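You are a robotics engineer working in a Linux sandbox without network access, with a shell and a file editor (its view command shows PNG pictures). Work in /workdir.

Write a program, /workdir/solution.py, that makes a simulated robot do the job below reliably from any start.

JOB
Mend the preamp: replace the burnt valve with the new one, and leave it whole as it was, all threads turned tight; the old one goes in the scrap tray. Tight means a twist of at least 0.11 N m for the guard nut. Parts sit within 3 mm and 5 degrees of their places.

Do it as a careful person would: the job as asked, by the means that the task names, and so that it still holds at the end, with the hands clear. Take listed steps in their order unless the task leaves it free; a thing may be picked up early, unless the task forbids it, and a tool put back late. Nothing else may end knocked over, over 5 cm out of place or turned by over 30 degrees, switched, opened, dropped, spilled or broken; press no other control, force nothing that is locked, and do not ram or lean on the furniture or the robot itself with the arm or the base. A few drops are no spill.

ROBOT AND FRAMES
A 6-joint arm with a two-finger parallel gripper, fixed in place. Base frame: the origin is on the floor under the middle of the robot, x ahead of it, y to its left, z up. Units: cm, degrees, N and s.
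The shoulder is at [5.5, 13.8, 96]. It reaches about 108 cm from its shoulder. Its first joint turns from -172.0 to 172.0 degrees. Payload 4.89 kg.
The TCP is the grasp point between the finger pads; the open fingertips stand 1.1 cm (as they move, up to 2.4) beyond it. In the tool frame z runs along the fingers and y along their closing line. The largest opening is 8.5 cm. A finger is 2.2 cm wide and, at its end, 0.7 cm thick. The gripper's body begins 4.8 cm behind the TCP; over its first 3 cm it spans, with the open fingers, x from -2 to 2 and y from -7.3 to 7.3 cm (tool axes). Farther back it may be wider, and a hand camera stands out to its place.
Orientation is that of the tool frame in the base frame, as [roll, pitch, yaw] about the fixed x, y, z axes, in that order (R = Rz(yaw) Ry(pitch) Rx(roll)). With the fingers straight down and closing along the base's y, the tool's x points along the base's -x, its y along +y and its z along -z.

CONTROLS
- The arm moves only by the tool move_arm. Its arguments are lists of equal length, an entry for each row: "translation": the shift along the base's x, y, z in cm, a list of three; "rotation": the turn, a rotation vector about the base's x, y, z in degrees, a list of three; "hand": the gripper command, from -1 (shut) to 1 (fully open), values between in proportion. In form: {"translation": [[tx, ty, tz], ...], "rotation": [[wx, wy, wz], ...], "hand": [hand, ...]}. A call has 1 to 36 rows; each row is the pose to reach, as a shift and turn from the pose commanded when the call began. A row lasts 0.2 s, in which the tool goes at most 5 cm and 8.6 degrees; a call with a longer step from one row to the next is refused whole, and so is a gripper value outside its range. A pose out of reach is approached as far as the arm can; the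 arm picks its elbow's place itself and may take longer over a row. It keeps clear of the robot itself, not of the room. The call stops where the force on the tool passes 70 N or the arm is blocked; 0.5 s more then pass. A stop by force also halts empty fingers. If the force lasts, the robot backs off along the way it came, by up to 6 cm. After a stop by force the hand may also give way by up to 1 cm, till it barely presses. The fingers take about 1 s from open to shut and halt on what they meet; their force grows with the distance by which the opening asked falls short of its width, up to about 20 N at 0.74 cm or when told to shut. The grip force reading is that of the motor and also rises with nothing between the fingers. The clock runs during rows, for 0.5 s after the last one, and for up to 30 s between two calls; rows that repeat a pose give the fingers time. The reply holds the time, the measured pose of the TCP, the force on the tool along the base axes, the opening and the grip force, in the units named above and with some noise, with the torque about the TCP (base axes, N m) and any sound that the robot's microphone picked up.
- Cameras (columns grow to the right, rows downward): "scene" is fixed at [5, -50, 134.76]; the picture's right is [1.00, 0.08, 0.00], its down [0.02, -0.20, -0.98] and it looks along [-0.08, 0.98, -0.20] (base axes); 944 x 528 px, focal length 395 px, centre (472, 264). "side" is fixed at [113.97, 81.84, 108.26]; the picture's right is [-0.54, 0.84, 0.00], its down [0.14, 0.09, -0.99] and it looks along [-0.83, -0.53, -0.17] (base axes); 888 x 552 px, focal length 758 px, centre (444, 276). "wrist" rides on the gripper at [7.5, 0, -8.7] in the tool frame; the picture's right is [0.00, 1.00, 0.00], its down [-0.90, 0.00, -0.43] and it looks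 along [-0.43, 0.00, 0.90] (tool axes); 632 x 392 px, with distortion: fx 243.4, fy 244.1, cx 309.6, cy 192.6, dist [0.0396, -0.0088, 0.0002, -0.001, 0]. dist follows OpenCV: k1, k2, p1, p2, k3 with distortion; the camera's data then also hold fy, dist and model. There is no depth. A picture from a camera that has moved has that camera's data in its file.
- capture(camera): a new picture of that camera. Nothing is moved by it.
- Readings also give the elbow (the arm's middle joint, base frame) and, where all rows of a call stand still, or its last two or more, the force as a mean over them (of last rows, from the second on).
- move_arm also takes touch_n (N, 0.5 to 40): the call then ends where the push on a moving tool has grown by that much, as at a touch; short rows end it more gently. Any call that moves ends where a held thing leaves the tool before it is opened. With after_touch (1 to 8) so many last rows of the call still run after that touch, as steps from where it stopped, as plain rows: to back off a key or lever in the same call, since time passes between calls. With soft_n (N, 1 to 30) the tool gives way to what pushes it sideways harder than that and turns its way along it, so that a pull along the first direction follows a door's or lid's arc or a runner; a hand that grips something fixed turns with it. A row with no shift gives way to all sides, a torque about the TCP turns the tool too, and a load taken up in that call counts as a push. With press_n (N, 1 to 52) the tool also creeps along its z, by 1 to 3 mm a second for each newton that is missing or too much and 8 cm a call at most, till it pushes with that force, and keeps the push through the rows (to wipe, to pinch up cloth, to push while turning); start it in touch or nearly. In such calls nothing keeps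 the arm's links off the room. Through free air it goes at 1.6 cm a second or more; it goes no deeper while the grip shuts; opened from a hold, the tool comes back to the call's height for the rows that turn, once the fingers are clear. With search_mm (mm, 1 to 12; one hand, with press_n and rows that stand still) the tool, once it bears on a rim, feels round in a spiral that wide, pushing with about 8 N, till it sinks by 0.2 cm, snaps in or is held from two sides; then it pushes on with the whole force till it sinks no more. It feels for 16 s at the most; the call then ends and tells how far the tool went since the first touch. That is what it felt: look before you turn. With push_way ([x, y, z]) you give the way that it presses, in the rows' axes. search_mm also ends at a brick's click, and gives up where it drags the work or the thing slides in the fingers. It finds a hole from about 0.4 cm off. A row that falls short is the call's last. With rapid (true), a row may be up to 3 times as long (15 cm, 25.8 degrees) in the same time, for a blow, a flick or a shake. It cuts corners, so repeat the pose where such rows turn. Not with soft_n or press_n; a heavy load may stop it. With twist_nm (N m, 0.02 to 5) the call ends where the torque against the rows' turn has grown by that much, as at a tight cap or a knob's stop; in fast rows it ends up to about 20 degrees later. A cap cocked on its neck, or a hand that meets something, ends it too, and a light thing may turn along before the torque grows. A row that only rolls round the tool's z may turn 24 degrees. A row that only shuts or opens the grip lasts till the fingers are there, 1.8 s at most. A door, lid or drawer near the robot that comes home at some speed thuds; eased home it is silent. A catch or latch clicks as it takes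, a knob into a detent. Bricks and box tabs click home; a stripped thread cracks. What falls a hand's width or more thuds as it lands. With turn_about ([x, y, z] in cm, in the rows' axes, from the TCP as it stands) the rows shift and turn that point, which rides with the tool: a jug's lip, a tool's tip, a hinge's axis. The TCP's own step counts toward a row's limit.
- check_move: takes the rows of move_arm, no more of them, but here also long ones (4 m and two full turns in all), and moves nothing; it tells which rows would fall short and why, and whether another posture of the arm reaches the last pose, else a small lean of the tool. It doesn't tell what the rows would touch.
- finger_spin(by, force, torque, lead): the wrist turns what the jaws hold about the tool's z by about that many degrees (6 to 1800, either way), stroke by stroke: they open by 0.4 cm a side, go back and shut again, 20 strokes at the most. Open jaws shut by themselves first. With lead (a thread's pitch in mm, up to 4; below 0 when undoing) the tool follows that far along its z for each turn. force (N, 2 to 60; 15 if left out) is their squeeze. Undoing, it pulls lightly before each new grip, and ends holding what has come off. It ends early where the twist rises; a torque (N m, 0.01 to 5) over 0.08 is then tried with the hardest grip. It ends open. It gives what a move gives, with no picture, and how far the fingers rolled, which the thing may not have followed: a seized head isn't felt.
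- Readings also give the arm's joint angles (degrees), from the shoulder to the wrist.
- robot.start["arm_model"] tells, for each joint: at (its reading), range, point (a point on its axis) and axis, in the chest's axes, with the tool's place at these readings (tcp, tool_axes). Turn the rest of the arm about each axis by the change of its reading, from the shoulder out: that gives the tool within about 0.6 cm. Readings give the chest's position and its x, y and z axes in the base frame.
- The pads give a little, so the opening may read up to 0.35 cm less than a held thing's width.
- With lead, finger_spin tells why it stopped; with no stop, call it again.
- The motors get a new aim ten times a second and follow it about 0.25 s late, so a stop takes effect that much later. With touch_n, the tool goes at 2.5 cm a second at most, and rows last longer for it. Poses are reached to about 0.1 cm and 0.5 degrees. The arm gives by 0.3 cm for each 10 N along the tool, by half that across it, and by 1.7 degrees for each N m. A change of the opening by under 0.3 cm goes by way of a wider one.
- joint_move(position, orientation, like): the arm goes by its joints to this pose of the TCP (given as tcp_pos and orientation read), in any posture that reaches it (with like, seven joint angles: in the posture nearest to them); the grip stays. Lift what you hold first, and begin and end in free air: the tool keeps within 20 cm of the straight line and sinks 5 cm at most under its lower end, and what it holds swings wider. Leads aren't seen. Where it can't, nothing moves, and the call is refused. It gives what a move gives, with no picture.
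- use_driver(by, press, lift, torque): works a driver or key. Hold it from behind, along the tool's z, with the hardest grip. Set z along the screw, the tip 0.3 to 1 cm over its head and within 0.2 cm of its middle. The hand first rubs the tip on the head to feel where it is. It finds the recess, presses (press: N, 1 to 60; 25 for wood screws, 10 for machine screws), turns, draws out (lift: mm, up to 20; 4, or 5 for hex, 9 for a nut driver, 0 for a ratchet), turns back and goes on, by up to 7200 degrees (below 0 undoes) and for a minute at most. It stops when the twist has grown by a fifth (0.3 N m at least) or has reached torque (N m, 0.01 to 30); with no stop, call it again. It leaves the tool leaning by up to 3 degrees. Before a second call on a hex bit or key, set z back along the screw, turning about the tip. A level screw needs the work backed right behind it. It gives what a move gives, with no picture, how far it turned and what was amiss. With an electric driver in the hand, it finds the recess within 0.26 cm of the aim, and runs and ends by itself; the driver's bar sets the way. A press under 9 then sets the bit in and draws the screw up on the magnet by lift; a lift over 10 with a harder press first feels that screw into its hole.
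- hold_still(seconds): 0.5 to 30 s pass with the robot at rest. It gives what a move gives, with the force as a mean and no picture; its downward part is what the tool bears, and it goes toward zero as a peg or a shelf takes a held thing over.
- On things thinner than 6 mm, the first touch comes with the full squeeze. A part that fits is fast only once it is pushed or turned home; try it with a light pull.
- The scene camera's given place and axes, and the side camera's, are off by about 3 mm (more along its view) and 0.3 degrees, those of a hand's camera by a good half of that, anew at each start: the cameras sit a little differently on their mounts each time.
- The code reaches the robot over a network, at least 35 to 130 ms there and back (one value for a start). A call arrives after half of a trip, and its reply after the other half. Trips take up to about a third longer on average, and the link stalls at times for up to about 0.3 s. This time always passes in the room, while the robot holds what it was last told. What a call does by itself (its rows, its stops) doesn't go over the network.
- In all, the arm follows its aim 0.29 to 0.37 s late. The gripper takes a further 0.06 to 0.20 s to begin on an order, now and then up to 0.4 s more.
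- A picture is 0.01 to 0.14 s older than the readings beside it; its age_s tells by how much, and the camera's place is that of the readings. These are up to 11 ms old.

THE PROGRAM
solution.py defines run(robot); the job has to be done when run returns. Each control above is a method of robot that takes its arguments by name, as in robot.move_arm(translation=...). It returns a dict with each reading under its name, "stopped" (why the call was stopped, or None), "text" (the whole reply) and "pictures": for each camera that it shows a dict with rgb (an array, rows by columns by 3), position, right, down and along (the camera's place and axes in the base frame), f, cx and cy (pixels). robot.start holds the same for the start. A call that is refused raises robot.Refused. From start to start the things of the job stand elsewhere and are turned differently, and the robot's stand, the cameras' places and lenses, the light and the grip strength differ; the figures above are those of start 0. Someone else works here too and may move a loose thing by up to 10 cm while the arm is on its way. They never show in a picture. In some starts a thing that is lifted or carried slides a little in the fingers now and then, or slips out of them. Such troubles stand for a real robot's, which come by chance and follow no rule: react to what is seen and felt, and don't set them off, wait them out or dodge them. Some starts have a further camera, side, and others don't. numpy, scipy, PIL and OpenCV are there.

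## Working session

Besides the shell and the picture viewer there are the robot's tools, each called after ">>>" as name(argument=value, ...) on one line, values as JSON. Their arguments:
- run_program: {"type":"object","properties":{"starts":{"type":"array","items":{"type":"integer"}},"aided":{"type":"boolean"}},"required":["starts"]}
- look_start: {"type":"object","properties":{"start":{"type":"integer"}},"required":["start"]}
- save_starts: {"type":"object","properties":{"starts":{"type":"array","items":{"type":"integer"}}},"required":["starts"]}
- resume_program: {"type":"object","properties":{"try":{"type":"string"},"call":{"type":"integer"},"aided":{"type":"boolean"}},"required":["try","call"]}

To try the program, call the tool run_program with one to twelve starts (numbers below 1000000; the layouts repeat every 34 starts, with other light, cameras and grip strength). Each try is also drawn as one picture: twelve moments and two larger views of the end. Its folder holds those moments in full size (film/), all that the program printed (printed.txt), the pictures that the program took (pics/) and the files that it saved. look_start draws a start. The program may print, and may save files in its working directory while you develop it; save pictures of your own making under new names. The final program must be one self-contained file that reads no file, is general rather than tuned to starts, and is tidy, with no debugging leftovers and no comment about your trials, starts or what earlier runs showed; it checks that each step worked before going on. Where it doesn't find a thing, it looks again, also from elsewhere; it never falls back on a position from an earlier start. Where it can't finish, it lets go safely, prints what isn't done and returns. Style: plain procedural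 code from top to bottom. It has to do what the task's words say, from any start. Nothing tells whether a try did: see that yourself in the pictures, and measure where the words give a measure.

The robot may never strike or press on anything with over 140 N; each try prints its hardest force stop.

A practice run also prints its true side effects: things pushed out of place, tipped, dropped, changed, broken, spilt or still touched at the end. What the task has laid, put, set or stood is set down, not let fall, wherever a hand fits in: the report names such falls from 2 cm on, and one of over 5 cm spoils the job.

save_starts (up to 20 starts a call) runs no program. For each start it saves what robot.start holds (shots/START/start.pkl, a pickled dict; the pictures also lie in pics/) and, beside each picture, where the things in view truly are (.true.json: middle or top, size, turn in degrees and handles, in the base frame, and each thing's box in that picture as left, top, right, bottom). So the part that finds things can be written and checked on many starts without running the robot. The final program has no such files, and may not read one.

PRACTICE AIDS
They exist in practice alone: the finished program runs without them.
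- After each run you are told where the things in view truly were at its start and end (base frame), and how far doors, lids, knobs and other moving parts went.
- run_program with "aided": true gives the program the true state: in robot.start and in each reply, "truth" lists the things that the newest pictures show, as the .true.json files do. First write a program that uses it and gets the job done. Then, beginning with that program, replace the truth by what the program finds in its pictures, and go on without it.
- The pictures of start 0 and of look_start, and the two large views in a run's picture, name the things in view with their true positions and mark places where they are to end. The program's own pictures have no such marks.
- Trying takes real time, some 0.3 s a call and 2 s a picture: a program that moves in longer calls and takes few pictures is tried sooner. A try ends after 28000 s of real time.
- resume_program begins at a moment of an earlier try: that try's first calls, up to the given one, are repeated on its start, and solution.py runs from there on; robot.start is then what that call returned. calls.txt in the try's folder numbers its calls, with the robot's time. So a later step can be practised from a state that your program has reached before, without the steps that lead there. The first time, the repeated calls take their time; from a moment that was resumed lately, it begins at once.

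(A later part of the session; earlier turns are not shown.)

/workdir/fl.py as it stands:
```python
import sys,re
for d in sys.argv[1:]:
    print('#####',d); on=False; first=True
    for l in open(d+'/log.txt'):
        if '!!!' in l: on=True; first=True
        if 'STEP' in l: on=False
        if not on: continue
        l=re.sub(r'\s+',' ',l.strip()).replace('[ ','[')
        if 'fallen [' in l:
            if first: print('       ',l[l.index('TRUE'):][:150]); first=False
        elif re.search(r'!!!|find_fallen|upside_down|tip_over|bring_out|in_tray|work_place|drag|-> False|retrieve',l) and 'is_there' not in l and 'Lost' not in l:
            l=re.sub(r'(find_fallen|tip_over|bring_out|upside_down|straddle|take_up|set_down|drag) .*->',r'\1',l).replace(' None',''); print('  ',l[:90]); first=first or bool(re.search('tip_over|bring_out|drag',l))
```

>>> run_program(starts=[9,10,11,13,14,15,16,17,18,19], aided=true)

```text
start 9: the program ran to its end; ended at 1048 s after 352 calls; force stops 0; side effects: pa guard on the floor; picture: runs/038_start9/film.png
truly, at the start (base frame, cm): valve preamp middle [59.7, 49.9, 81.6], turned -75.0 degrees; valve shield middle [61.0, 46.6, 82.8], turned -75.0 degrees; valve guard middle [61.0, 46.6, 83.2], turned -75.0 degrees; new valve middle [75.1, 44.7, 79.2], turned -64.0 degrees; guard nut middle [60.1, 50.1, 87.1], turned -75.0 degrees; guard nut middle [61.9, 43.1, 87.1], turned -75.0 degrees; scrap top [50.3, 67.6, 76.4], turned -52.0 degrees
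truly, at the end (base frame, cm): valve preamp middle [59.7, 49.9, 81.6], turned -75.0 degrees; valve shield middle [61.1, 46.6, 82.8], turned -77.0 degrees; valve guard middle [30.2, 27.3, 2.4], turned 123.0 degrees; new valve middle [61.0, 46.6, 82.7], turned -64.0 degrees; guard nut middle [65.5, 34.2, 76.6], turned 32.0 degrees; guard nut middle [47.5, 54.1, 76.6], turned 86.0 degrees; burnt valve middle [50.2, 67.6, 79.0], turned -75.0 degrees; scrap top [50.3, 67.6, 76.4], turned -52.0 degrees
truly, parts that move: tool drawer slides from 0 (shut) to 320 (open) mm: 0 at the start, 0 to 0 on the way, 0 at the end; cleaning cupboard door turns from 0 (shut) to 100 (open) degrees: 0 at the start, 0 to 0 on the way, 0 at the end; heat knob turns from 0 (shut) to 270 (open) degrees: 0 at the start, 0 to 0 on the way, 0 at the end
Stopped: the guard was not found after it fell. Not done: put on the guard; put on the inner nut; put on the outer nut.
t 1048.2 real 1123

start 10: the program ran to its end; ended at 2298 s after 756 calls; force stops 0; side effects: none; picture: runs/038_start10/film.png
truly, at the start (base frame, cm): valve preamp middle [74.5, 55.6, 81.6], turned -36.0 degrees; valve shield middle [77.5, 53.8, 82.8], turned -36.0 degrees; valve guard middle [77.5, 53.8, 83.2], turned -36.0 degrees; new valve middle [87.7, 47.1, 79.2], turned -45.0 degrees; guard nut middle [74.6, 55.9, 87.1], turned -36.0 degrees; guard nut middle [80.4, 51.7, 87.1], turned -36.0 degrees; scrap top [62.1, 66.0, 76.4], turned -36.0 degrees
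truly, at the end (base frame, cm): valve preamp middle [74.5, 55.5, 81.6], turned -37.0 degrees; valve shield middle [77.4, 53.6, 82.8], turned -39.0 degrees; valve guard middle [77.5, 53.7, 83.2], turned -38.0 degrees; new valve middle [77.5, 53.6, 82.7], turned -105.0 degrees; guard nut middle [74.6, 55.8, 87.1], turned -63.0 degrees; guard nut middle [80.3, 51.5, 87.1], turned -159.0 degrees; burnt valve middle [62.1, 66.0, 79.0], turned -37.0 degrees; scrap top [62.1, 66.0, 76.4], turned -36.0 degrees; valve holder middle [89.2, 48.7, 76.6], turned -45.0 degrees; scrap tray middle [62.1, 66.0, 77.1], turned -36.0 degrees; pliers middle [77.6, 81.3, 76.8], turned -17.0 degrees; tool drawer middle [80.9, 50.5, 62.3], slid to 0.0 (shut 0.0, open 32.0); open pedal shell middle [98.6, 76.7, 77.8], turned -69.0 degrees
truly, parts that move: tool drawer slides from 0 (shut) to 320 (open) mm: 0 at the start, 0 to 0 on the way, 0 at the end; heat knob turns from 0 (shut) to 270 (open) degrees: 0 at the start, 0 to 0 on the way, 0 at the end
Done: the new valve is in, the preamp is closed and tight, and the burnt valve is in the scrap tray.
t 2298.2 real 2040

start 11: the program ran to its end; ended at 1683 s after 516 calls; force stops 0; side effects: none; picture: runs/038_start11/film.png
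truly, at the start (base frame, cm): valve preamp middle [80.4, 43.5, 81.6], turned -44.0 degrees; valve shield middle [83.2, 41.3, 82.8], turned -44.0 degrees; valve guard middle [83.2, 41.3, 83.2], turned -44.0 degrees; new valve middle [65.5, 27.5, 79.2], turned -54.0 degrees; guard nut middle [80.7, 43.8, 87.1], turned -44.0 degrees; guard nut middle [85.8, 38.8, 87.1], turned -44.0 degrees; scrap top [57.8, 39.3, 76.4], turned -13.0 degrees
truly, at the end (base frame, cm): valve preamp middle [80.4, 43.5, 81.6], turned -44.0 degrees; valve shield middle [83.2, 41.3, 82.8], turned -6.0 degrees; valve guard middle [83.2, 41.3, 83.2], turned -45.0 degrees; new valve middle [83.2, 41.3, 82.7], turned -54.0 degrees; guard nut middle [80.7, 43.8, 87.1], turned -19.0 degrees; guard nut middle [85.8, 38.8, 87.1], turned -53.0 degrees; burnt valve middle [57.7, 39.3, 79.0], turned -44.0 degrees; scrap top [57.8, 39.3, 76.4], turned -13.0 degrees; valve holder middle [67.3, 28.8, 76.6], turned -54.0 degrees; open pedal shell middle [95.1, 59.1, 77.8], turned -69.0 degrees; scrap tray middle [57.8, 39.3, 77.1], turned -13.0 degrees; pedal circuit board middle [107.1, 50.6, 77.0], turned -41.0 degrees; pliers middle [74.1, 63.6, 76.8], turned -17.0 degrees; tool drawer middle [77.4, 32.9, 62.3], slid to 0.0 (shut 0.0, open 32.0); heat knob middle [113.5, 61.9, 82.2], turned to 0.0 degrees (shut 0.0, open 270.0)
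truly, parts that move: tool drawer slides from 0 (shut) to 320 (open) mm: 0 at the start, 0 to 0 on the way, 0 at the end; heat knob turns from 0 (shut) to 270 (open) degrees: 0 at the start, 0 to 0 on the way, 0 at the end; cleaning cupboard door turns from 0 (shut) to 100 (open) degrees: 0 at the start, 0 to 0 on the way, 0 at the end
Done: the new valve is in, the preamp is closed and tight, and the burnt valve is in the scrap tray.
t 1682.5 real 1531

start 13: the program ran to its end; ended at 1355 s after 427 calls; force stops 0; side effects: none; picture: runs/038_start13/film.png
truly, at the start (base frame, cm): valve preamp middle [76.0, 41.0, 81.6], turned 1.0 degrees; valve shield middle [79.5, 41.5, 82.8], turned 1.0 degrees; valve guard middle [79.5, 41.5, 83.2], turned 1.0 degrees; new valve middle [85.5, 32.1, 79.2], turned -65.0 degrees; guard nut middle [75.9, 41.4, 87.1], turned 1.0 degrees; guard nut middle [83.1, 41.5, 87.1], turned 1.0 degrees; scrap top [62.0, 51.8, 76.4], turned -55.0 degrees
truly, at the end (base frame, cm): valve preamp middle [76.0, 41.0, 81.6], turned 1.0 degrees; valve shield middle [79.5, 41.4, 82.8], turned 8.0 degrees; valve guard middle [79.4, 41.5, 83.2], turned 2.0 degrees; new valve middle [79.5, 41.5, 82.7], turned -57.0 degrees; guard nut middle [75.9, 41.4, 87.1], turned -7.0 degrees; guard nut middle [80.4, 36.5, 76.6], turned -45.0 degrees; burnt valve middle [61.9, 51.7, 79.0], turned 1.0 degrees; scrap top [62.0, 51.8, 76.4], turned -55.0 degrees; valve holder middle [87.5, 33.0, 76.6], turned -65.0 degrees
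truly, parts that move: tool drawer slides from 0 (shut) to 320 (open) mm: 0 at the start, 0 to 0 on the way, 0 at the end; cleaning cupboard door turns from 0 (shut) to 100 (open) degrees: 0 at the start, 0 to 0 on the way, 0 at the end
Stopped: there is no way to get at the outer nut. Not done: put on the outer nut.
t 1355.4 real 1338

start 14: the program ran to its end; ended at 2293 s after 885 calls; force stops 0; side effects: none; picture: runs/038_start14/film.png
truly, at the start (base frame, cm): valve preamp middle [59.6, 41.0, 81.6], turned -45.0 degrees; valve shield middle [62.3, 38.8, 82.8], turned -45.0 degrees; valve guard middle [62.3, 38.8, 83.2], turned -45.0 degrees; new valve middle [70.3, 43.6, 79.2], turned -20.0 degrees; guard nut middle [59.8, 41.3, 87.1], turned -45.0 degrees; guard nut middle [64.9, 36.2, 87.1], turned -45.0 degrees; scrap top [52.2, 63.1, 76.4], turned -67.0 degrees
truly, at the end (base frame, cm): valve preamp middle [59.6, 40.9, 81.6], turned -45.0 degrees; valve shield middle [62.3, 38.8, 82.8], turned -49.0 degrees; valve guard middle [62.3, 38.8, 83.2], turned -45.0 degrees; new valve middle [62.3, 38.7, 82.7], turned -13.0 degrees; guard nut middle [59.8, 41.3, 87.1], turned -57.0 degrees; guard nut middle [64.8, 36.2, 87.1], turned 70.0 degrees; burnt valve middle [52.0, 63.3, 79.0], turned -46.0 degrees; scrap top [52.2, 63.1, 76.4], turned -67.0 degrees; valve holder middle [71.0, 45.7, 76.6], turned -20.0 degrees; scrap tray middle [52.2, 63.1, 77.1], turned -67.0 degrees; tool drawer middle [70.3, 39.9, 62.3], slid to 0.0 (shut 0.0, open 32.0); pliers middle [67.0, 70.7, 76.8], turned -17.0 degrees
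truly, parts that move: tool drawer slides from 0 (shut) to 320 (open) mm: 0 at the start, 0 to 0 on the way, 0 at the end; heat knob turns from 0 (shut) to 270 (open) degrees: 0 at the start, 0 to 0 on the way, 0 at the end; lead drawer slides from 0 (shut) to 320 (open) mm: 0 at the start, 0 to 0 on the way, 0 at the end
Done: the new valve is in, the preamp is closed and tight, and the burnt valve is in the scrap tray.
t 2292.9 real 2092

start 15: the program ran to its end; ended at 1411 s after 428 calls; force stops 0; side effects: pa burnt on the floor; pa burnt was dropped, not set down; picture: runs/038_start15/film.png
truly, at the start (base frame, cm): valve preamp middle [76.9, 44.8, 81.6], turned -24.0 degrees; valve shield middle [80.2, 43.8, 82.8], turned -24.0 degrees; valve guard middle [80.2, 43.8, 83.2], turned -24.0 degrees; new valve middle [87.6, 33.9, 79.2], turned -41.0 degrees; guard nut middle [76.9, 45.2, 87.1], turned -24.0 degrees; guard nut middle [83.5, 42.3, 87.1], turned -24.0 degrees; scrap top [60.4, 42.9, 76.4], turned -48.0 degrees; scrap tray middle [60.4, 42.9, 77.1], turned -48.0 degrees
truly, at the end (base frame, cm): valve preamp middle [76.9, 44.8, 81.6], turned -24.0 degrees; valve shield middle [72.3, 28.4, 78.9], turned -84.0 degrees; valve guard middle [75.3, 36.4, 79.3], turned -23.0 degrees; new valve middle [87.6, 33.9, 79.2], turned -41.0 degrees; guard nut middle [58.9, 58.7, 76.6], turned 127.0 degrees; guard nut middle [79.9, 22.2, 76.6], turned 128.0 degrees; burnt valve middle [24.6, 10.5, 1.1], turned -49.0 degrees; scrap top [60.4, 42.9, 76.4], turned -48.0 degrees
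truly, parts that move: tool drawer slides from 0 (shut) to 320 (open) mm: 0 at the start, 0 to 0 on the way, 0 at the end; heat knob turns from 0 (shut) to 270 (open) degrees: 0 at the start, 0 to 0 on the way, 0 at the end; cleaning cupboard door turns from 0 (shut) to 100 (open) degrees: 0 at the start, 0 to 0 on the way, 0 at the end
Stopped: the burnt valve was not found after it fell. Not done: take off the burnt valve; put on the new valve; put on the shield; put on the guard; put on the inner nut; put on the outer nut.
t 1411.4 real 1449

start 16: the program ran to its end; ended at 1449 s after 404 calls; force stops 0; side effects: none; picture: runs/038_start16/film.png
truly, at the start (base frame, cm): valve preamp middle [66.7, 29.4, 81.6], turned -46.0 degrees; valve shield middle [69.5, 27.2, 82.8], turned -46.0 degrees; valve guard middle [69.5, 27.2, 83.2], turned -46.0 degrees; new valve middle [65.7, 44.8, 79.2], turned -45.0 degrees; guard nut middle [67.0, 29.8, 87.1], turned -46.0 degrees; guard nut middle [72.0, 24.6, 87.1], turned -46.0 degrees; scrap top [57.8, 55.9, 76.4], turned 151.0 degrees
truly, at the end (base frame, cm): valve preamp middle [66.7, 29.4, 81.6], turned -46.0 degrees; valve shield middle [85.4, 34.8, 78.9], turned -46.0 degrees; valve guard middle [85.9, 12.5, 79.3], turned -46.0 degrees; new valve middle [65.7, 44.8, 79.2], turned -45.0 degrees; guard nut middle [78.1, 38.2, 76.6], turned 102.0 degrees; guard nut middle [83.5, 26.2, 76.6], turned 112.0 degrees; burnt valve middle [68.6, 37.5, 77.1], turned 57.0 degrees; scrap top [57.8, 55.9, 76.4], turned 151.0 degrees; valve holder middle [67.3, 46.4, 76.6], turned -45.0 degrees; scrap tray middle [57.8, 55.9, 77.1], turned 151.0 degrees; tool drawer middle [66.8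, 43.5, 62.3], slid to 0.0 (shut 0.0, open 32.0)
truly, parts that move: tool drawer slides from 0 (shut) to 320 (open) mm: 0 at the start, 0 to 0 on the way, 0 at the end; heat knob turns from 0 (shut) to 270 (open) degrees: 0 at the start, 0 to 0 on the way, 0 at the end; lead drawer slides from 0 (shut) to 320 (open) mm: 0 at the start, 0 to 0 on the way, 0 at the end
Stopped: the burnt valve could not be stood up again. Not done: take off the burnt valve; put on the new valve; put on the shield; put on the guard; put on the inner nut; put on the outer nut.
t 1449.2 real 1517

start 17: the program ran to its end; ended at 1950 s after 662 calls; force stops 0; side effects: none; picture: runs/038_start17/film.png
truly, at the start (base frame, cm): valve preamp middle [72.0, 38.8, 81.6], turned -37.0 degrees; valve shield middle [75.0, 37.0, 82.8], turned -37.0 degrees; valve guard middle [75.0, 37.0, 83.2], turned -37.0 degrees; new valve middle [80.9, 22.1, 79.2], turned -54.0 degrees; guard nut middle [72.2, 39.2, 87.1], turned -37.0 degrees; guard nut middle [77.9, 34.8, 87.1], turned -37.0 degrees; scrap top [56.6, 54.7, 76.4], turned -26.0 degrees; scrap tray middle [56.6, 54.7, 77.1], turned -26.0 degrees
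truly, at the end (base frame, cm): valve preamp middle [72.0, 38.8, 81.6], turned -37.0 degrees; valve shield middle [75.1, 37.0, 82.8], turned -36.0 degrees; valve guard middle [75.0, 37.0, 83.2], turned -37.0 degrees; new valve middle [75.0, 37.0, 82.7], turned -123.0 degrees; guard nut middle [72.2, 39.1, 87.1], turned -76.0 degrees; guard nut middle [77.9, 34.8, 87.1], turned 168.0 degrees; burnt valve middle [56.3, 54.7, 79.0], turned -37.0 degrees; scrap top [56.6, 54.7, 76.4], turned -26.0 degrees; valve holder middle [82.6, 23.4, 76.6], turned -54.0 degrees; pliers middle [74.1, 63.6, 76.8], turned -17.0 degrees; open pedal shell middle [95.1, 59.0, 77.8], turned -69.0 degrees; scrap tray middle [56.6, 54.7, 77.1], turned -26.0 degrees; tool drawer middle [77.4, 32.9, 62.3], slid to 0.0 (shut 0.0, open 32.0); pedal circuit board middle [107.1, 50.6, 77.0], turned -41.0 degrees
truly, parts that move: tool drawer slides from 0 (shut) to 320 (open) mm: 0 at the start, 0 to 0 on the way, 0 at the end; heat knob turns from 0 (shut) to 270 (open) degrees: 0 at the start, 0 to 0 on the way, 0 at the end; cleaning cupboard door turns from 0 (shut) to 100 (open) degrees: 0 at the start, 0 to 0 on the way, 0 at the end
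Done: the new valve is in, the preamp is closed and tight, and the burnt valve is in the scrap tray.
t 1950.2 real 1784

start 18: the program ran to its end; ended at 1347 s after 471 calls; force stops 0; side effects: pa guard on the floor; picture: runs/038_start18/film.png
truly, at the start (base frame, cm): valve preamp middle [69.6, 56.6, 81.6], turned -60.0 degrees; valve shield middle [71.7, 53.8, 82.8], turned -60.0 degrees; valve guard middle [71.7, 53.8, 83.2], turned -60.0 degrees; new valve middle [76.7, 39.4, 79.2], turned -68.0 degrees; guard nut middle [69.9, 56.9, 87.1], turned -60.0 degrees; guard nut middle [73.6, 50.7, 87.1], turned -60.0 degrees; scrap top [87.7, 62.5, 76.4], turned 86.0 degrees
truly, at the end (base frame, cm): valve preamp middle [69.6, 56.7, 81.6], turned -60.0 degrees; valve shield middle [71.8, 53.8, 82.8], turned -46.0 degrees; valve guard middle [31.3, 56.9, 2.4], turned 140.0 degrees; new valve middle [71.7, 53.8, 82.7], turned -68.0 degrees; guard nut middle [57.7, 53.0, 76.6], turned 43.0 degrees; guard nut middle [63.8, 53.6, 76.6], turned -112.0 degrees; burnt valve middle [86.2, 61.3, 79.0], turned -120.0 degrees; scrap top [87.7, 62.5, 76.4], turned 86.0 degrees
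truly, parts that move: tool drawer slides from 0 (shut) to 320 (open) mm: 0 at the start, 0 to 0 on the way, 0 at the end; heat knob turns from 0 (shut) to 270 (open) degrees: 0 at the start, 0 to 0 on the way, 0 at the end; cleaning cupboard door turns from 0 (shut) to 100 (open) degrees: 0 at the start, 0 to 0 on the way, 0 at the end
Stopped: the guard was not found after it fell. Not done: put on the guard; put on the inner nut; put on the outer nut.
t 1346.6 real 1358

start 19: the program ran to its end; ended at 833 s after 197 calls; force stops 0; side effects: pa guard on the floor; picture: runs/038_start19/film.png
truly, at the start (base frame, cm): valve preamp middle [67.3, 46.9, 81.6], turned -51.0 degrees; valve shield middle [69.9, 44.5, 82.8], turned -51.0 degrees; valve guard middle [69.9, 44.5, 83.2], turned -51.0 degrees; new valve middle [58.0, 36.5, 79.2], turned -20.0 degrees; guard nut middle [67.6, 47.3, 87.1], turned -51.0 degrees; guard nut middle [72.2, 41.7, 87.1], turned -51.0 degrees; scrap top [50.1, 46.7, 76.4], turned -14.0 degrees; valve holder middle [58.8, 38.6, 76.6], turned -20.0 degrees
truly, at the end (base frame, cm): valve preamp middle [67.4, 47.0, 81.6], turned -50.0 degrees; valve shield middle [70.0, 44.5, 82.8], turned -45.0 degrees; valve guard middle [25.1, 15.3, 2.4], turned -96.0 degrees; new valve middle [58.0, 36.5, 79.2], turned -20.0 degrees; guard nut middle [56.5, 53.7, 76.6], turned 112.0 degrees; guard nut middle [81.8, 36.1, 76.6], turned 97.0 degrees; scrap top [50.1, 46.7, 76.4], turned -14.0 degrees
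truly, parts that move: tool drawer slides from 0 (shut) to 320 (open) mm: 0 at the start, 0 to 0 on the way, 0 at the end; heat knob turns from 0 (shut) to 270 (open) degrees: 0 at the start, 0 to 0 on the way, 0 at the end; soldering station switch turns from -12 (shut) to 12 (open) degrees: -12 at the start, -12 to -12 on the way, -12 at the end
Stopped: the guard was not found after it fell. Not done: take off the guard; take off the shield; take off the burnt valve; put on the new valve; put on the shield; put on the guard; put on the inner nut; put on the outer nut.
t 832.5 real 933
```

```bash
cd /workdir && python3 fl.py runs/038_* | grep -v "or its place" | awk '!(/TRUE/ && p ~ /drag|bring_out/ && n++ > 12)' | cut -c1-130 | awk '{k=$0; sub(/^ *[0-9.]+ /,"",k); if (k!=last) print; last=k}' | head -190
```

```text
##### runs/038_start10
   374.5 !!! DROP outer nut at [6.46 -12.72 0.44]
        TRUE [([74.6, 55.9, 87.1], -37.0, 0), ([75.2, 39.7, 76.6], 7.0, 0)]
   386.7 find_fallen [75.25 39.7 75.99 174.7 ]
   386.7 retrieve outer nut ->
   638.7 !!! DROP inner nut at [-6.4 -12.24 0.35]
        TRUE [([65.1, 47.8, 76.6], 106.0, 0), ([75.2, 39.7, 76.6], 7.0, 0)]
   650.4 find_fallen [65.18 47.74 75.99 180.7 ]
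   650.4 retrieve inner nut ->
   1047.5 !!! DROP guard at [5.27 -2.85 12.45]
        TRUE [([81.5, 29.3, 78.4], 103.0, 90)]
   1058.5 find_fallen [81.58 29.32 75.99 -77.14]
   1073.3 work_place guard [81.58 29.32 75.99 -77.14] -> [84.63 31.29 75.99 -107.42]
   1101.3 drag
   1101.3 bring_out
        TRUE [([82.9, 27.0, 78.4], 105.0, 90)]
   1109.4 find_fallen [83.03 27.05 75.99 -75.32]
   1141.1 bring_out
        TRUE [([84.6, 31.3, 78.4], 73.0, 90)]
   1149.2 find_fallen [84.68 31.28 75.99 -107.62]
   1184.0 tip_over
        TRUE [([84.7, 31.3, 80.6], 162.0, 90)]
   1192.9 find_fallen [84.79 31.35 75.99 161.75]
   1230.4 bring_out
        TRUE [([84.7, 31.3, 80.6], -107.0, 90)]
   1238.7 find_fallen [84.76 31.3 75.99 -107.58]
   1280.4 tip_over
        TRUE [([84.7, 31.3, 79.3], 72.0, 0)]
   1310.7 upside_down False
   1310.7 find_fallen [84.81 31.31 75.99 71.87]
   1310.7 retrieve guard ->
   1391.0 !!! FORCED loose
##### runs/038_start11
   321.9 !!! DROP outer nut at [10.3 -7.28 7.41]
        TRUE [([80.7, 43.8, 87.1], -44.0, 0), ([86.4, 32.3, 76.9], 138.0, 90)]
   332.9 find_fallen [86.35 32.31 75.96 227.32]
   349.0 work_place outer nut [86.35 32.31 75.96 227.32] -> [81.17 27.29 75.96 -109.69]
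   382.1 bring_out
        TRUE [([80.7, 43.8, 87.1], -44.0, 0), ([81.1, 27.4, 76.9], 160.0, 90)]
   389.2 find_fallen [81.07 27.41 75.96 -111.09]
   426.2 tip_over
        TRUE []
   433.8 find_fallen [80.88 27.42 75.96 68.91]
   433.8 retrieve outer nut ->
   664.7 !!! DROP inner nut at [4.7 -3.2 12.48]
        TRUE []
   674.8 find_fallen [71.99 26.47 75.96 170.3 ]
   674.8 retrieve inner nut ->
   768.3 !!! DROP shield at [-20.44 -7.12 2.87]
        TRUE []
   778.9 find_fallen [64.85 46.25 75.96 -102.03]
   792.5 work_place shield [64.85 46.25 75.96 -102.03] -> [55.17 55.29 75.96 157.93]
   827.7 bring_out
        TRUE []
   834.7 find_fallen [55.01 54.81 75.96 158.19]
   871.3 tip_over
        TRUE []
   882.4 upside_down False
   882.4 find_fallen [54.93 54.72 75.96 338.19]
   882.4 retrieve shield ->
   1063.2 !!! FORCED offset
   1069.2 feel_in -44.52 -> False
##### runs/038_start13
   852.3 !!! FORCED offset
   859.6 feel_in 1.38 -> False
   1318.6 !!! DROP outer nut at [2.06 -4.63 11.72]
        TRUE [([75.9, 41.4, 87.1], -7.0, 0), ([80.4, 36.5, 76.6], -45.0, 180)]
   1328.9 find_fallen [80.3 36.42 76. 69.5 ]
   1347.7 work_place outer nut [80.3 36.42 76. 69.5 ] -> [89.42 18.43 76. -116.57]
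   1347.7 !!! GiveUp there is no way to get at the outer nut
##### runs/038_start14
   284.9 !!! DROP outer nut at [16.26 9.16 1.23]
        TRUE [([59.8, 41.3, 87.1], -45.0, 0), ([80.3, 33.7, 76.6], 92.0, 0)]
   296.7 find_fallen [80.34 33.58 75.96 170.6 ]
   296.7 retrieve outer nut ->
   660.1 !!! DROP burnt valve at [-0.03 0.04 11.6 ]
   695.8 retrieve burnt valve ->
   729.2 !!! DROP new valve at [0.09 -0.05 9.37]
   772.8 retrieve new valve ->
   1129.9 !!! FORCED loose
   1617.3 !!! DROP inner nut at [16.07 0.76 2.58]
        TRUE [([76.3, 26.0, 76.6], 44.0, 0), ([80.3, 33.7, 76.6], 92.0, 0)]
   1629.1 find_fallen [76.3 25.89 75.96 107.6 ]
   1629.1 retrieve inner nut ->
   1983.9 !!! DROP outer nut at [4.72 0.9 12.57]
   2012.0 take_up False
        TRUE [([59.8, 41.3, 87.1], -57.0, 0), ([75.2, 27.4, 76.6], 99.0, 180)]
   2019.1 find_fallen [75.26 27.27 75.96 34.5 ]
   2019.1 retrieve outer nut ->
##### runs/038_start15
   319.9 !!! DROP outer nut at [8.34 -19.78 1.31]
        TRUE [([76.9, 45.2, 87.1], -24.0, 0), ([79.9, 22.2, 76.6], 128.0, 0)]
   331.6 find_fallen [79.98 22.09 75.98 169.7 ]
   331.6 retrieve outer nut ->
   618.8 !!! DROP guard at [-2.01 -11.35 7.92]
        TRUE [([75.3, 36.4, 79.3], -23.0, 0)]
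   654.8 upside_down False
   654.8 find_fallen [75.34 36.37 75.98 -23.38]
   654.8 retrieve guard ->
   743.0 !!! DROP burnt valve at [-16.71 -8.48 3.39]
   750.2 in_tray -> False
        TRUE []
   803.9 find_fallen [84.44 43.86 79.88 65.8 ]
   840.9 take_up False
   840.9 bring_out
        TRUE []
   847.5 find_fallen [84.11 44.89 79.88 155.45]
   879.8 drag
   879.8 bring_out
        TRUE []
   897.6 find_fallen [83.07 40.29 79.88 65.46]
   934.7 take_up False
   934.7 bring_out
        TRUE []
   953.1 find_fallen [84.59 43.85 79.88 66.09]
   987.6 take_up False
   987.6 bring_out
        TRUE []
   994.2 find_fallen [83.05 40.26 79.88 65.6 ]
   1023.9 take_up False
   1023.9 bring_out
        TRUE []
   1030.8 find_fallen [80.62 46.44 79.88 -24.2 ]
   1062.5 drag
   1062.5 bring_out
        TRUE []
   1121.5 find_fallen [83.72 64.37 75.98 -24.2 ]
   1148.5 take_up False
   1148.5 bring_out
        TRUE []
   1406.7 !!! GiveUp the burnt valve was not found after it fell
##### runs/038_start16
   664.1 !!! DROP burnt valve at [-7.34 3.03 10.98]
   670.7 in_tray -> False
        TRUE [([67.6, 31.7, 82.5], -46.0, 0)]
   677.9 find_fallen [67.72 31.6 79.89 -45.3 ]
   706.1 drag
   706.1 bring_out
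        TRUE [([68.6, 37.5, 77.1], 57.0, 90)]
   723.0 find_fallen [73.52 26.88 79.89 -45.61]
   766.4 drag
   766.4 bring_out
        TRUE [([68.6, 37.5, 77.1], 57.0, 90)]
   798.7 find_fallen [70.74 22.93 79.89 43.65]
   838.5 take_up False
   838.5 bring_out
        TRUE [([68.6, 37.5, 77.1], 57.0, 90)]
   844.4 find_fallen [73.68 26.9 79.89 -44.01]
   877.7 drag
   877.7 bring_out
        TRUE [([68.6, 37.5, 77.1], 57.0, 90)]
   914.7 find_fallen [67.73 24.86 79.89 -45.8 ]
   948.1 drag
   948.1 bring_out
        TRUE [([68.6, 37.5, 77.1], 57.0, 90)]
   954.2 find_fallen [73.61 26.9 79.89 -41.95]
   987.5 drag
   987.5 bring_out
        TRUE [([68.6, 37.5, 77.1], 57.0, 90)]
   1022.7 find_fallen [67.43 25.17 79.89 -46.12]
   1056.3 drag
   1056.3 bring_out
        TRUE []
   1062.1 find_fallen [69.53 23. 79.89 -45.19]
   1094.9 drag
   1094.9 bring_out
        TRUE []
   1101.1 find_fallen [69.54 22.95 79.89 -45.44]
   1135.5 drag
   1135.5 bring_out
        TRUE []
   1141.4 find_fallen [69.53 22.97 79.89 -45.32]
   1175.2 drag
   1175.2 bring_out
        TRUE []
   1180.9 find_fallen [69.51 22.96 79.89 -45.36]
   1216.3 drag
   1216.3 bring_out
        TRUE []
   1222.6 find_fallen [70.74 22.96 79.89 -135.01]
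   1257.4 take_up False
   1257.4 bring_out
        TRUE [([68.6, 37.5, 77.1], 57.0, 90)]
   1264.4 find_fallen [69.54 22.96 79.89 -45.97]
   1301.0 drag
   1301.0 bring_out
        TRUE []
   1307.0 find_fallen [69.52 23. 79.89 -45.35]
   1346.0 drag
   1346.0 bring_out
```

```bash
cd /workdir && for s in 9 17 18 19; do python3 fl.py runs/038_start$s | grep -v "or its place" | grep -A3 "####\|DROP guard\|FORCED" | cut -c1-130 | head -24; done; python3 sm.py runs/038_start1[0147] | sed 's/\[[0-9.]* \(Lost\|GiveUp there\)[^]]*\]//g' | cut -c1-900
```

```text
##### runs/038_start9
   881.7 !!! DROP guard at [0.8 0.48 12.57]
   912.2 take_up False
        TRUE []
   1041.4 !!! GiveUp the guard was not found after it fell
##### runs/038_start17
   534.7 !!! DROP inner nut at [-8.63 -10.9 0.6 ]
        TRUE [([61.6, 33.4, 76.6], 40.0, 0), ([67.1, 26.4, 76.6], 120.0, 0)]
   545.9 find_fallen [61.67 33.42 75.98 95.3 ]
--
   1172.7 !!! FORCED offset
   1185.7 feel_in -36.95 -> False
   1288.0 !!! DROP guard at [25.74 -10.75 2.59]
        TRUE [([90.2, 10.8, 79.3], -38.0, 0)]
   1313.8 upside_down False
   1313.8 find_fallen [90.22 10.69 75.98 -37.17]
##### runs/038_start18
   293.5 !!! DROP outer nut at [-3.87 -8.12 7.77]
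        TRUE [([69.9, 56.9, 87.1], -60.0, 0), ([63.8, 53.6, 76.6], -112.0, 0)]
   304.6 find_fallen [63.76 53.66 75.97 -50.3 ]
--
   599.3 !!! DROP guard at [-1.66 -0.98 12.93]
   637.8 retrieve guard ->
   862.9 !!! DROP shield at [15.68 -0.05 2.43]
        TRUE [([82.7, 35.1, 77.5], 23.0, 90)]
--
   1039.5 !!! FORCED offset
   1049.4 feel_in -59.66 -> False
   1128.0 !!! DROP guard at [-1.7 -1.16 12.47]
   1154.3 take_up False
        TRUE []
   1337.5 !!! GiveUp the guard was not found after it fell
##### runs/038_start19
   537.7 !!! DROP inner nut at [-19.68 -3.44 6.96]
        TRUE [([56.5, 53.7, 76.6], 112.0, 0)]
   549.0 find_fallen [56.48 53.77 75.97 177.4 ]
--
   596.1 !!! DROP guard at [8.84 -4.55 12.45]
        TRUE []
   643.7 upside_down False
   643.7 find_fallen [68.94 47. 79.87 -50.39]
038_start10  | survey | -outer [374.5 DROP outer nut at [  6.46 -12.72   0.44]]  | -inner [638.7 DROP inner nut at [ -6.4  -12.24   0.35]]  | -guard | -shield | -burnt | +new .61 s+0.01 .01S .01 | +shield s+0.00 .09 .00 | +guard [1047.5 DROP guard at [ 5.27 -2.85 12.45]]       1.14 s+0.04 .01 -.02 [1391.0 FORCED loose] | -outer | -inner | -guard | -shield | press_in:new <1560.2 pop> | +shield s+0.00 .76 -.04 -.04 | +guard 1.08 s-0.02 .07 .04 | +inner .84 s+0.04 .48 .48 | +outer .80 s+0.00 .50 .50 END 2298.2
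038_start11  | survey | -outer <321.9 thud> [321.9 DROP outer nut at [10.3  -7.28  7.41]]  | -inner [664.7 DROP inner nut at [ 4.7  -3.2  12.48]]  | -guard | -shield [768.3 DROP shield at [-20.44  -7.12   2.87]]  | -burnt | +new .61 s+0.01 .00S .00 | +shield s+0.00 [1063.2 FORCED offset] 4.52 !feel_in@1069.2 s+0.00 .04 -.01 | +guard 1.10 s+0.00 -.01 -.01 | +inner .83 s+0.03 .43 .43 | +outer .79 s-0.01 .48 .48 END 1682.5
038_start14  | survey | -outer [284.9 DROP outer nut at [16.26  9.16  1.23]]  | -inner | -guard | -shield | -burnt [660.1 DROP burnt valve at [-0.03  0.04 11.6 ]]  | +new [729.2 DROP new valve at [ 0.09 -0.05  9.37]]  .56 s-0.04 .61 .46 .61 .61 .61 .48 .50 .61 .61 .64 .52 .61 .63 .60 .61 -.00S -.00 | +shield s+0.00 -.00 -.00 | +guard 1.11 s+0.01 .97 .08 -.02 [1129.9 FORCED loose] | -outer | -inner | -guard | -shield | press_in:new <1292.3 pop> s-0.04 | +shield s+0.00 .00 .00 | +guard 1.13 s+0.03 -.05 -.04 | +inner [1617.3 DROP inner nut at [16.07  0.76  2.58]]  .81 s+0.01 .47 .47 | +outer <1983.9 thud> [1983.9 DROP outer nut at [ 4.72  0.9  12.57]]  !take_up@2012.0 .81 s+0.01 .47 .47 END 2292.9
038_start17  | survey | -outer | -inner [534.7 DROP inner nut at [ -8.63 -10.9    0.6 ]]  | -guard | -shield | -burnt | +new [736.3 DROP new valve at [ 1.05 -0.6  12.47]]  !take_up@767.4 !take_up@865.5 .60 s+0.00 .48 .10 -.01S | +shield [1074.7 DROP shield at [ 0.21  0.05 12.62]]  <1099.3 pop> s+0.00 [1172.7 FORCED offset] 4.67S !feel_in@1185.7 s+0.00 .82 .02 .02 | +guard [1288.0 DROP guard at [ 25.74 -10.75   2.59]]  1.09 s-0.01 .01 .01 | +inner .83 s+0.03 .74 .58 .46 | +outer .80 s+0.00 .71 .45 .45 END 1950.2
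```

```bash
cd /workdir && grep -h "held thing left" runs/0*/log.txt | wc -l; for f in $(grep -l "held thing left" runs/0*/log.txt); do awk -v f=$f '/STEP/{s=$4" "$5" "$6} /take_up|unscrew/{t=$1} /held thing left/{print f, s, $1-t, $0}' $f; done | sed 's/  */ /g; s/the held thing.*measured on.//' | cut -c1-190; for s in 9:880:925 18:1127:1160 19:595:700; do IFS=: read a b c <<< $s; awk -v b=$b -v c=$c '$1>b && $1<c' runs/038_start$a/log.txt | sed 's/  */ /g' | cut -c1-170 | grep -v "share\|inspect\|refine" | head -22; echo; done
```

```text
10
runs/029_start12/log.txt take_off:guard call 95 4 564.3 * stopped in row 6:  [53.74, 47.54, 94.93] [-179.6, -0.2, 129.6] F [0.2, 0.2, 0.1] w 0.02 
runs/030_start16/log.txt put_on:shield call 208 7.1 804.0 * stopped in row 13: thud [76.52, 32.23, 94.4] [179.6, 0.0, -153.2] F [0.2, 0.7, -0.8] w 0.0 
runs/030_start17/log.txt take_off:outer nut call 11.6 283.4 * stopped in row 20: thud [61.66, 34.86, 91.52] [179.9, 0.1, 55.4] F [-0.4, -0.2, 0.0] w 0.0 
runs/030_start17/log.txt take_off:guard call 93 7.7 573.9 * stopped in row 9:  thud [91.38, 10.74, 94.77] [179.8, -0.1, 143.1] F [-0.3, -0.6, 0.6] w 0.01 
runs/033_start1/log.txt take_off:shield call 128 7.4 758.0 * stopped in row 20: thud [89.64, 12.89, 94.18] [145.4, 31.1, 161.5] F [-0.4, -0.2, -0.4] w 0.01 
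runs/033_start3/log.txt take_off:guard call 94 3.6 577.3 * stopped in row 6:  [74.46, 37.44, 93.11] [180.0, 0.1, 147.7] F [-0.1, -1.4, 0.2] w 0.0 
runs/033_start3/log.txt take_off:guard call 94 4.6 597.5 * stopped in row 6:  [74.44, 37.4, 94.77] [179.8, 0.2, 147.2] F [-0.7, -0.2, 0.2] w 0.01 
runs/035_start12/log.txt put_on:outer nut call 4.9 1288.0 * stopped in row 13: [52.17, 59.38, 88.44] [-179.9, 0.3, -57.7] F [0.7, 0.2, 0.9] w 0.0 
runs/036_start72/log.txt take_off:inner nut call 4.6 531.6 * stopped in row 11: [73.16, 40.03, 91.06] [179.9, 0.4, -7.0] F [0.1, 0.5, 1.4] w 0.03 
runs/036_start75/log.txt take_off:outer nut call 2.3 295.2 * stopped in row 5:  [75.4, 34.54, 91.32] [179.7, 0.5, -14.0] F [-0.2, -0.4, -0.7] w 0.0 foot [-0.04 0.08 2.25]
 881.7 !!! DROP guard at [ 0.8 0.48 12.57]
 882.7 * thud [61.66, 45.85, 94.54] [179.8, 0.0, 104.7] F [-0.2, 0.2, 0.6] w 6.0 
 883.6 !!! Lost guard
 890.9 pic 053_None 
 890.9 free_place guard [] -> [80.98 30.55 75.99]
 890.9 choose_grip guard -> [0.00 -75.07]
 906.8 straddle guard [ 61.01 46.53 79.89 -75.07] -75.07 0.00 -> True
 912.2 take_up guard [ 61.01 46.53 79.89 -75.07] 0.00 -> False
 914.3 pic 054_preamp 
 914.3 fallen [] TRUE []
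 922.1 pic 055_preamp 
 922.1 fallen ['0.47 inverted guard [ 62.8 74. 76. 162.4]', '-0.06 None [71.2 73.4 76. 33.4]', '-0.10 lying guard [71.7 74.7 76. 44.1]'] TRUE []

 1128.0 !!! DROP guard at [-1.7 -1.16 12.47]
 1129.1 * thud [69.93, 54.79, 94.42] [-179.7, 0.0, 120.4] F [-0.8, 0.5, 0.7] w 6.05 
 1130.0 !!! Lost guard
 1136.8 pic 070_None 
 1136.8 free_place guard [] -> [53.27 63.38 75.97]
 1136.8 choose_grip guard -> [0.00 -59.66]
 1148.7 straddle guard [ 71.73 53.88 79.87 -59.66] -59.66 0.00 -> True
 1154.3 take_up guard [ 71.73 53.88 79.87 -59.66] 0.00 -> False
 1156.2 pic 071_preamp 
 1156.2 fallen ['0.11 upended guard [92.8 72.9 76. 29. ]'] TRUE []

 596.1 !!! DROP guard at [ 8.84 -4.55 12.45]
 597.2 * thud, thud [71.93, 34.83, 94.35] [-180.0, -0.2, 129.7] F [-1.2, -0.2, 0.6] w 6.0 
 598.2 !!! Lost guard
 600.0 pic 026_preamp 
 600.0 fallen ['0.17 None [ 54.6 32.1 76. 123.1]'] TRUE []
 608.8 pic 027_preamp 
 608.8 fallen [] TRUE []
 615.6 pic 028_preamp 
 615.6 fallen ['0.50 inverted guard [ 64.9 66. 76. 161.9]', '0.23 upended guard [ 65.7 47. 79.9 129.2]', '0.22 upended guard [ 71.3 60.6 76. 149.6]', '0.08 upended guard 
 624.0 pic 029_preamp 
 624.0 fallen [] TRUE []
 633.3 pic 030_preamp 
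 633.3 fallen ['0.56 inverted guard [ 68.3 47.8 79.9 129.4]'] TRUE []
 633.3 is_there [pic] guard [ 68.94 47. 79.87 129.61] 0.44 -> True
 642.6 * TOUCH [68.85, 47.04, 88.88] [-180.0, 0.0, 129.5] F [1.2, -0.2, -1.0] w 0.03 
 643.7 upside_down guard [ 68.94 47. 79.87 -50.39] -> False
 643.7 find_fallen guard [ 71.94 34.82 95.43 -50.3 ] -> [ 68.94 47. 79.87 -50.39]
 651.7 pic 031_None 
 655.6 pic 032_None 
 655.6 work_place guard [ 68.94 47. 79.87 -50.39] -> [ 71.32 28.01 75.97 -107.66]
 655.6 !!! GiveUp there is no way to get at the guard or its place
 655.6 choose_grip guard -> [0.00 -50.39]
```

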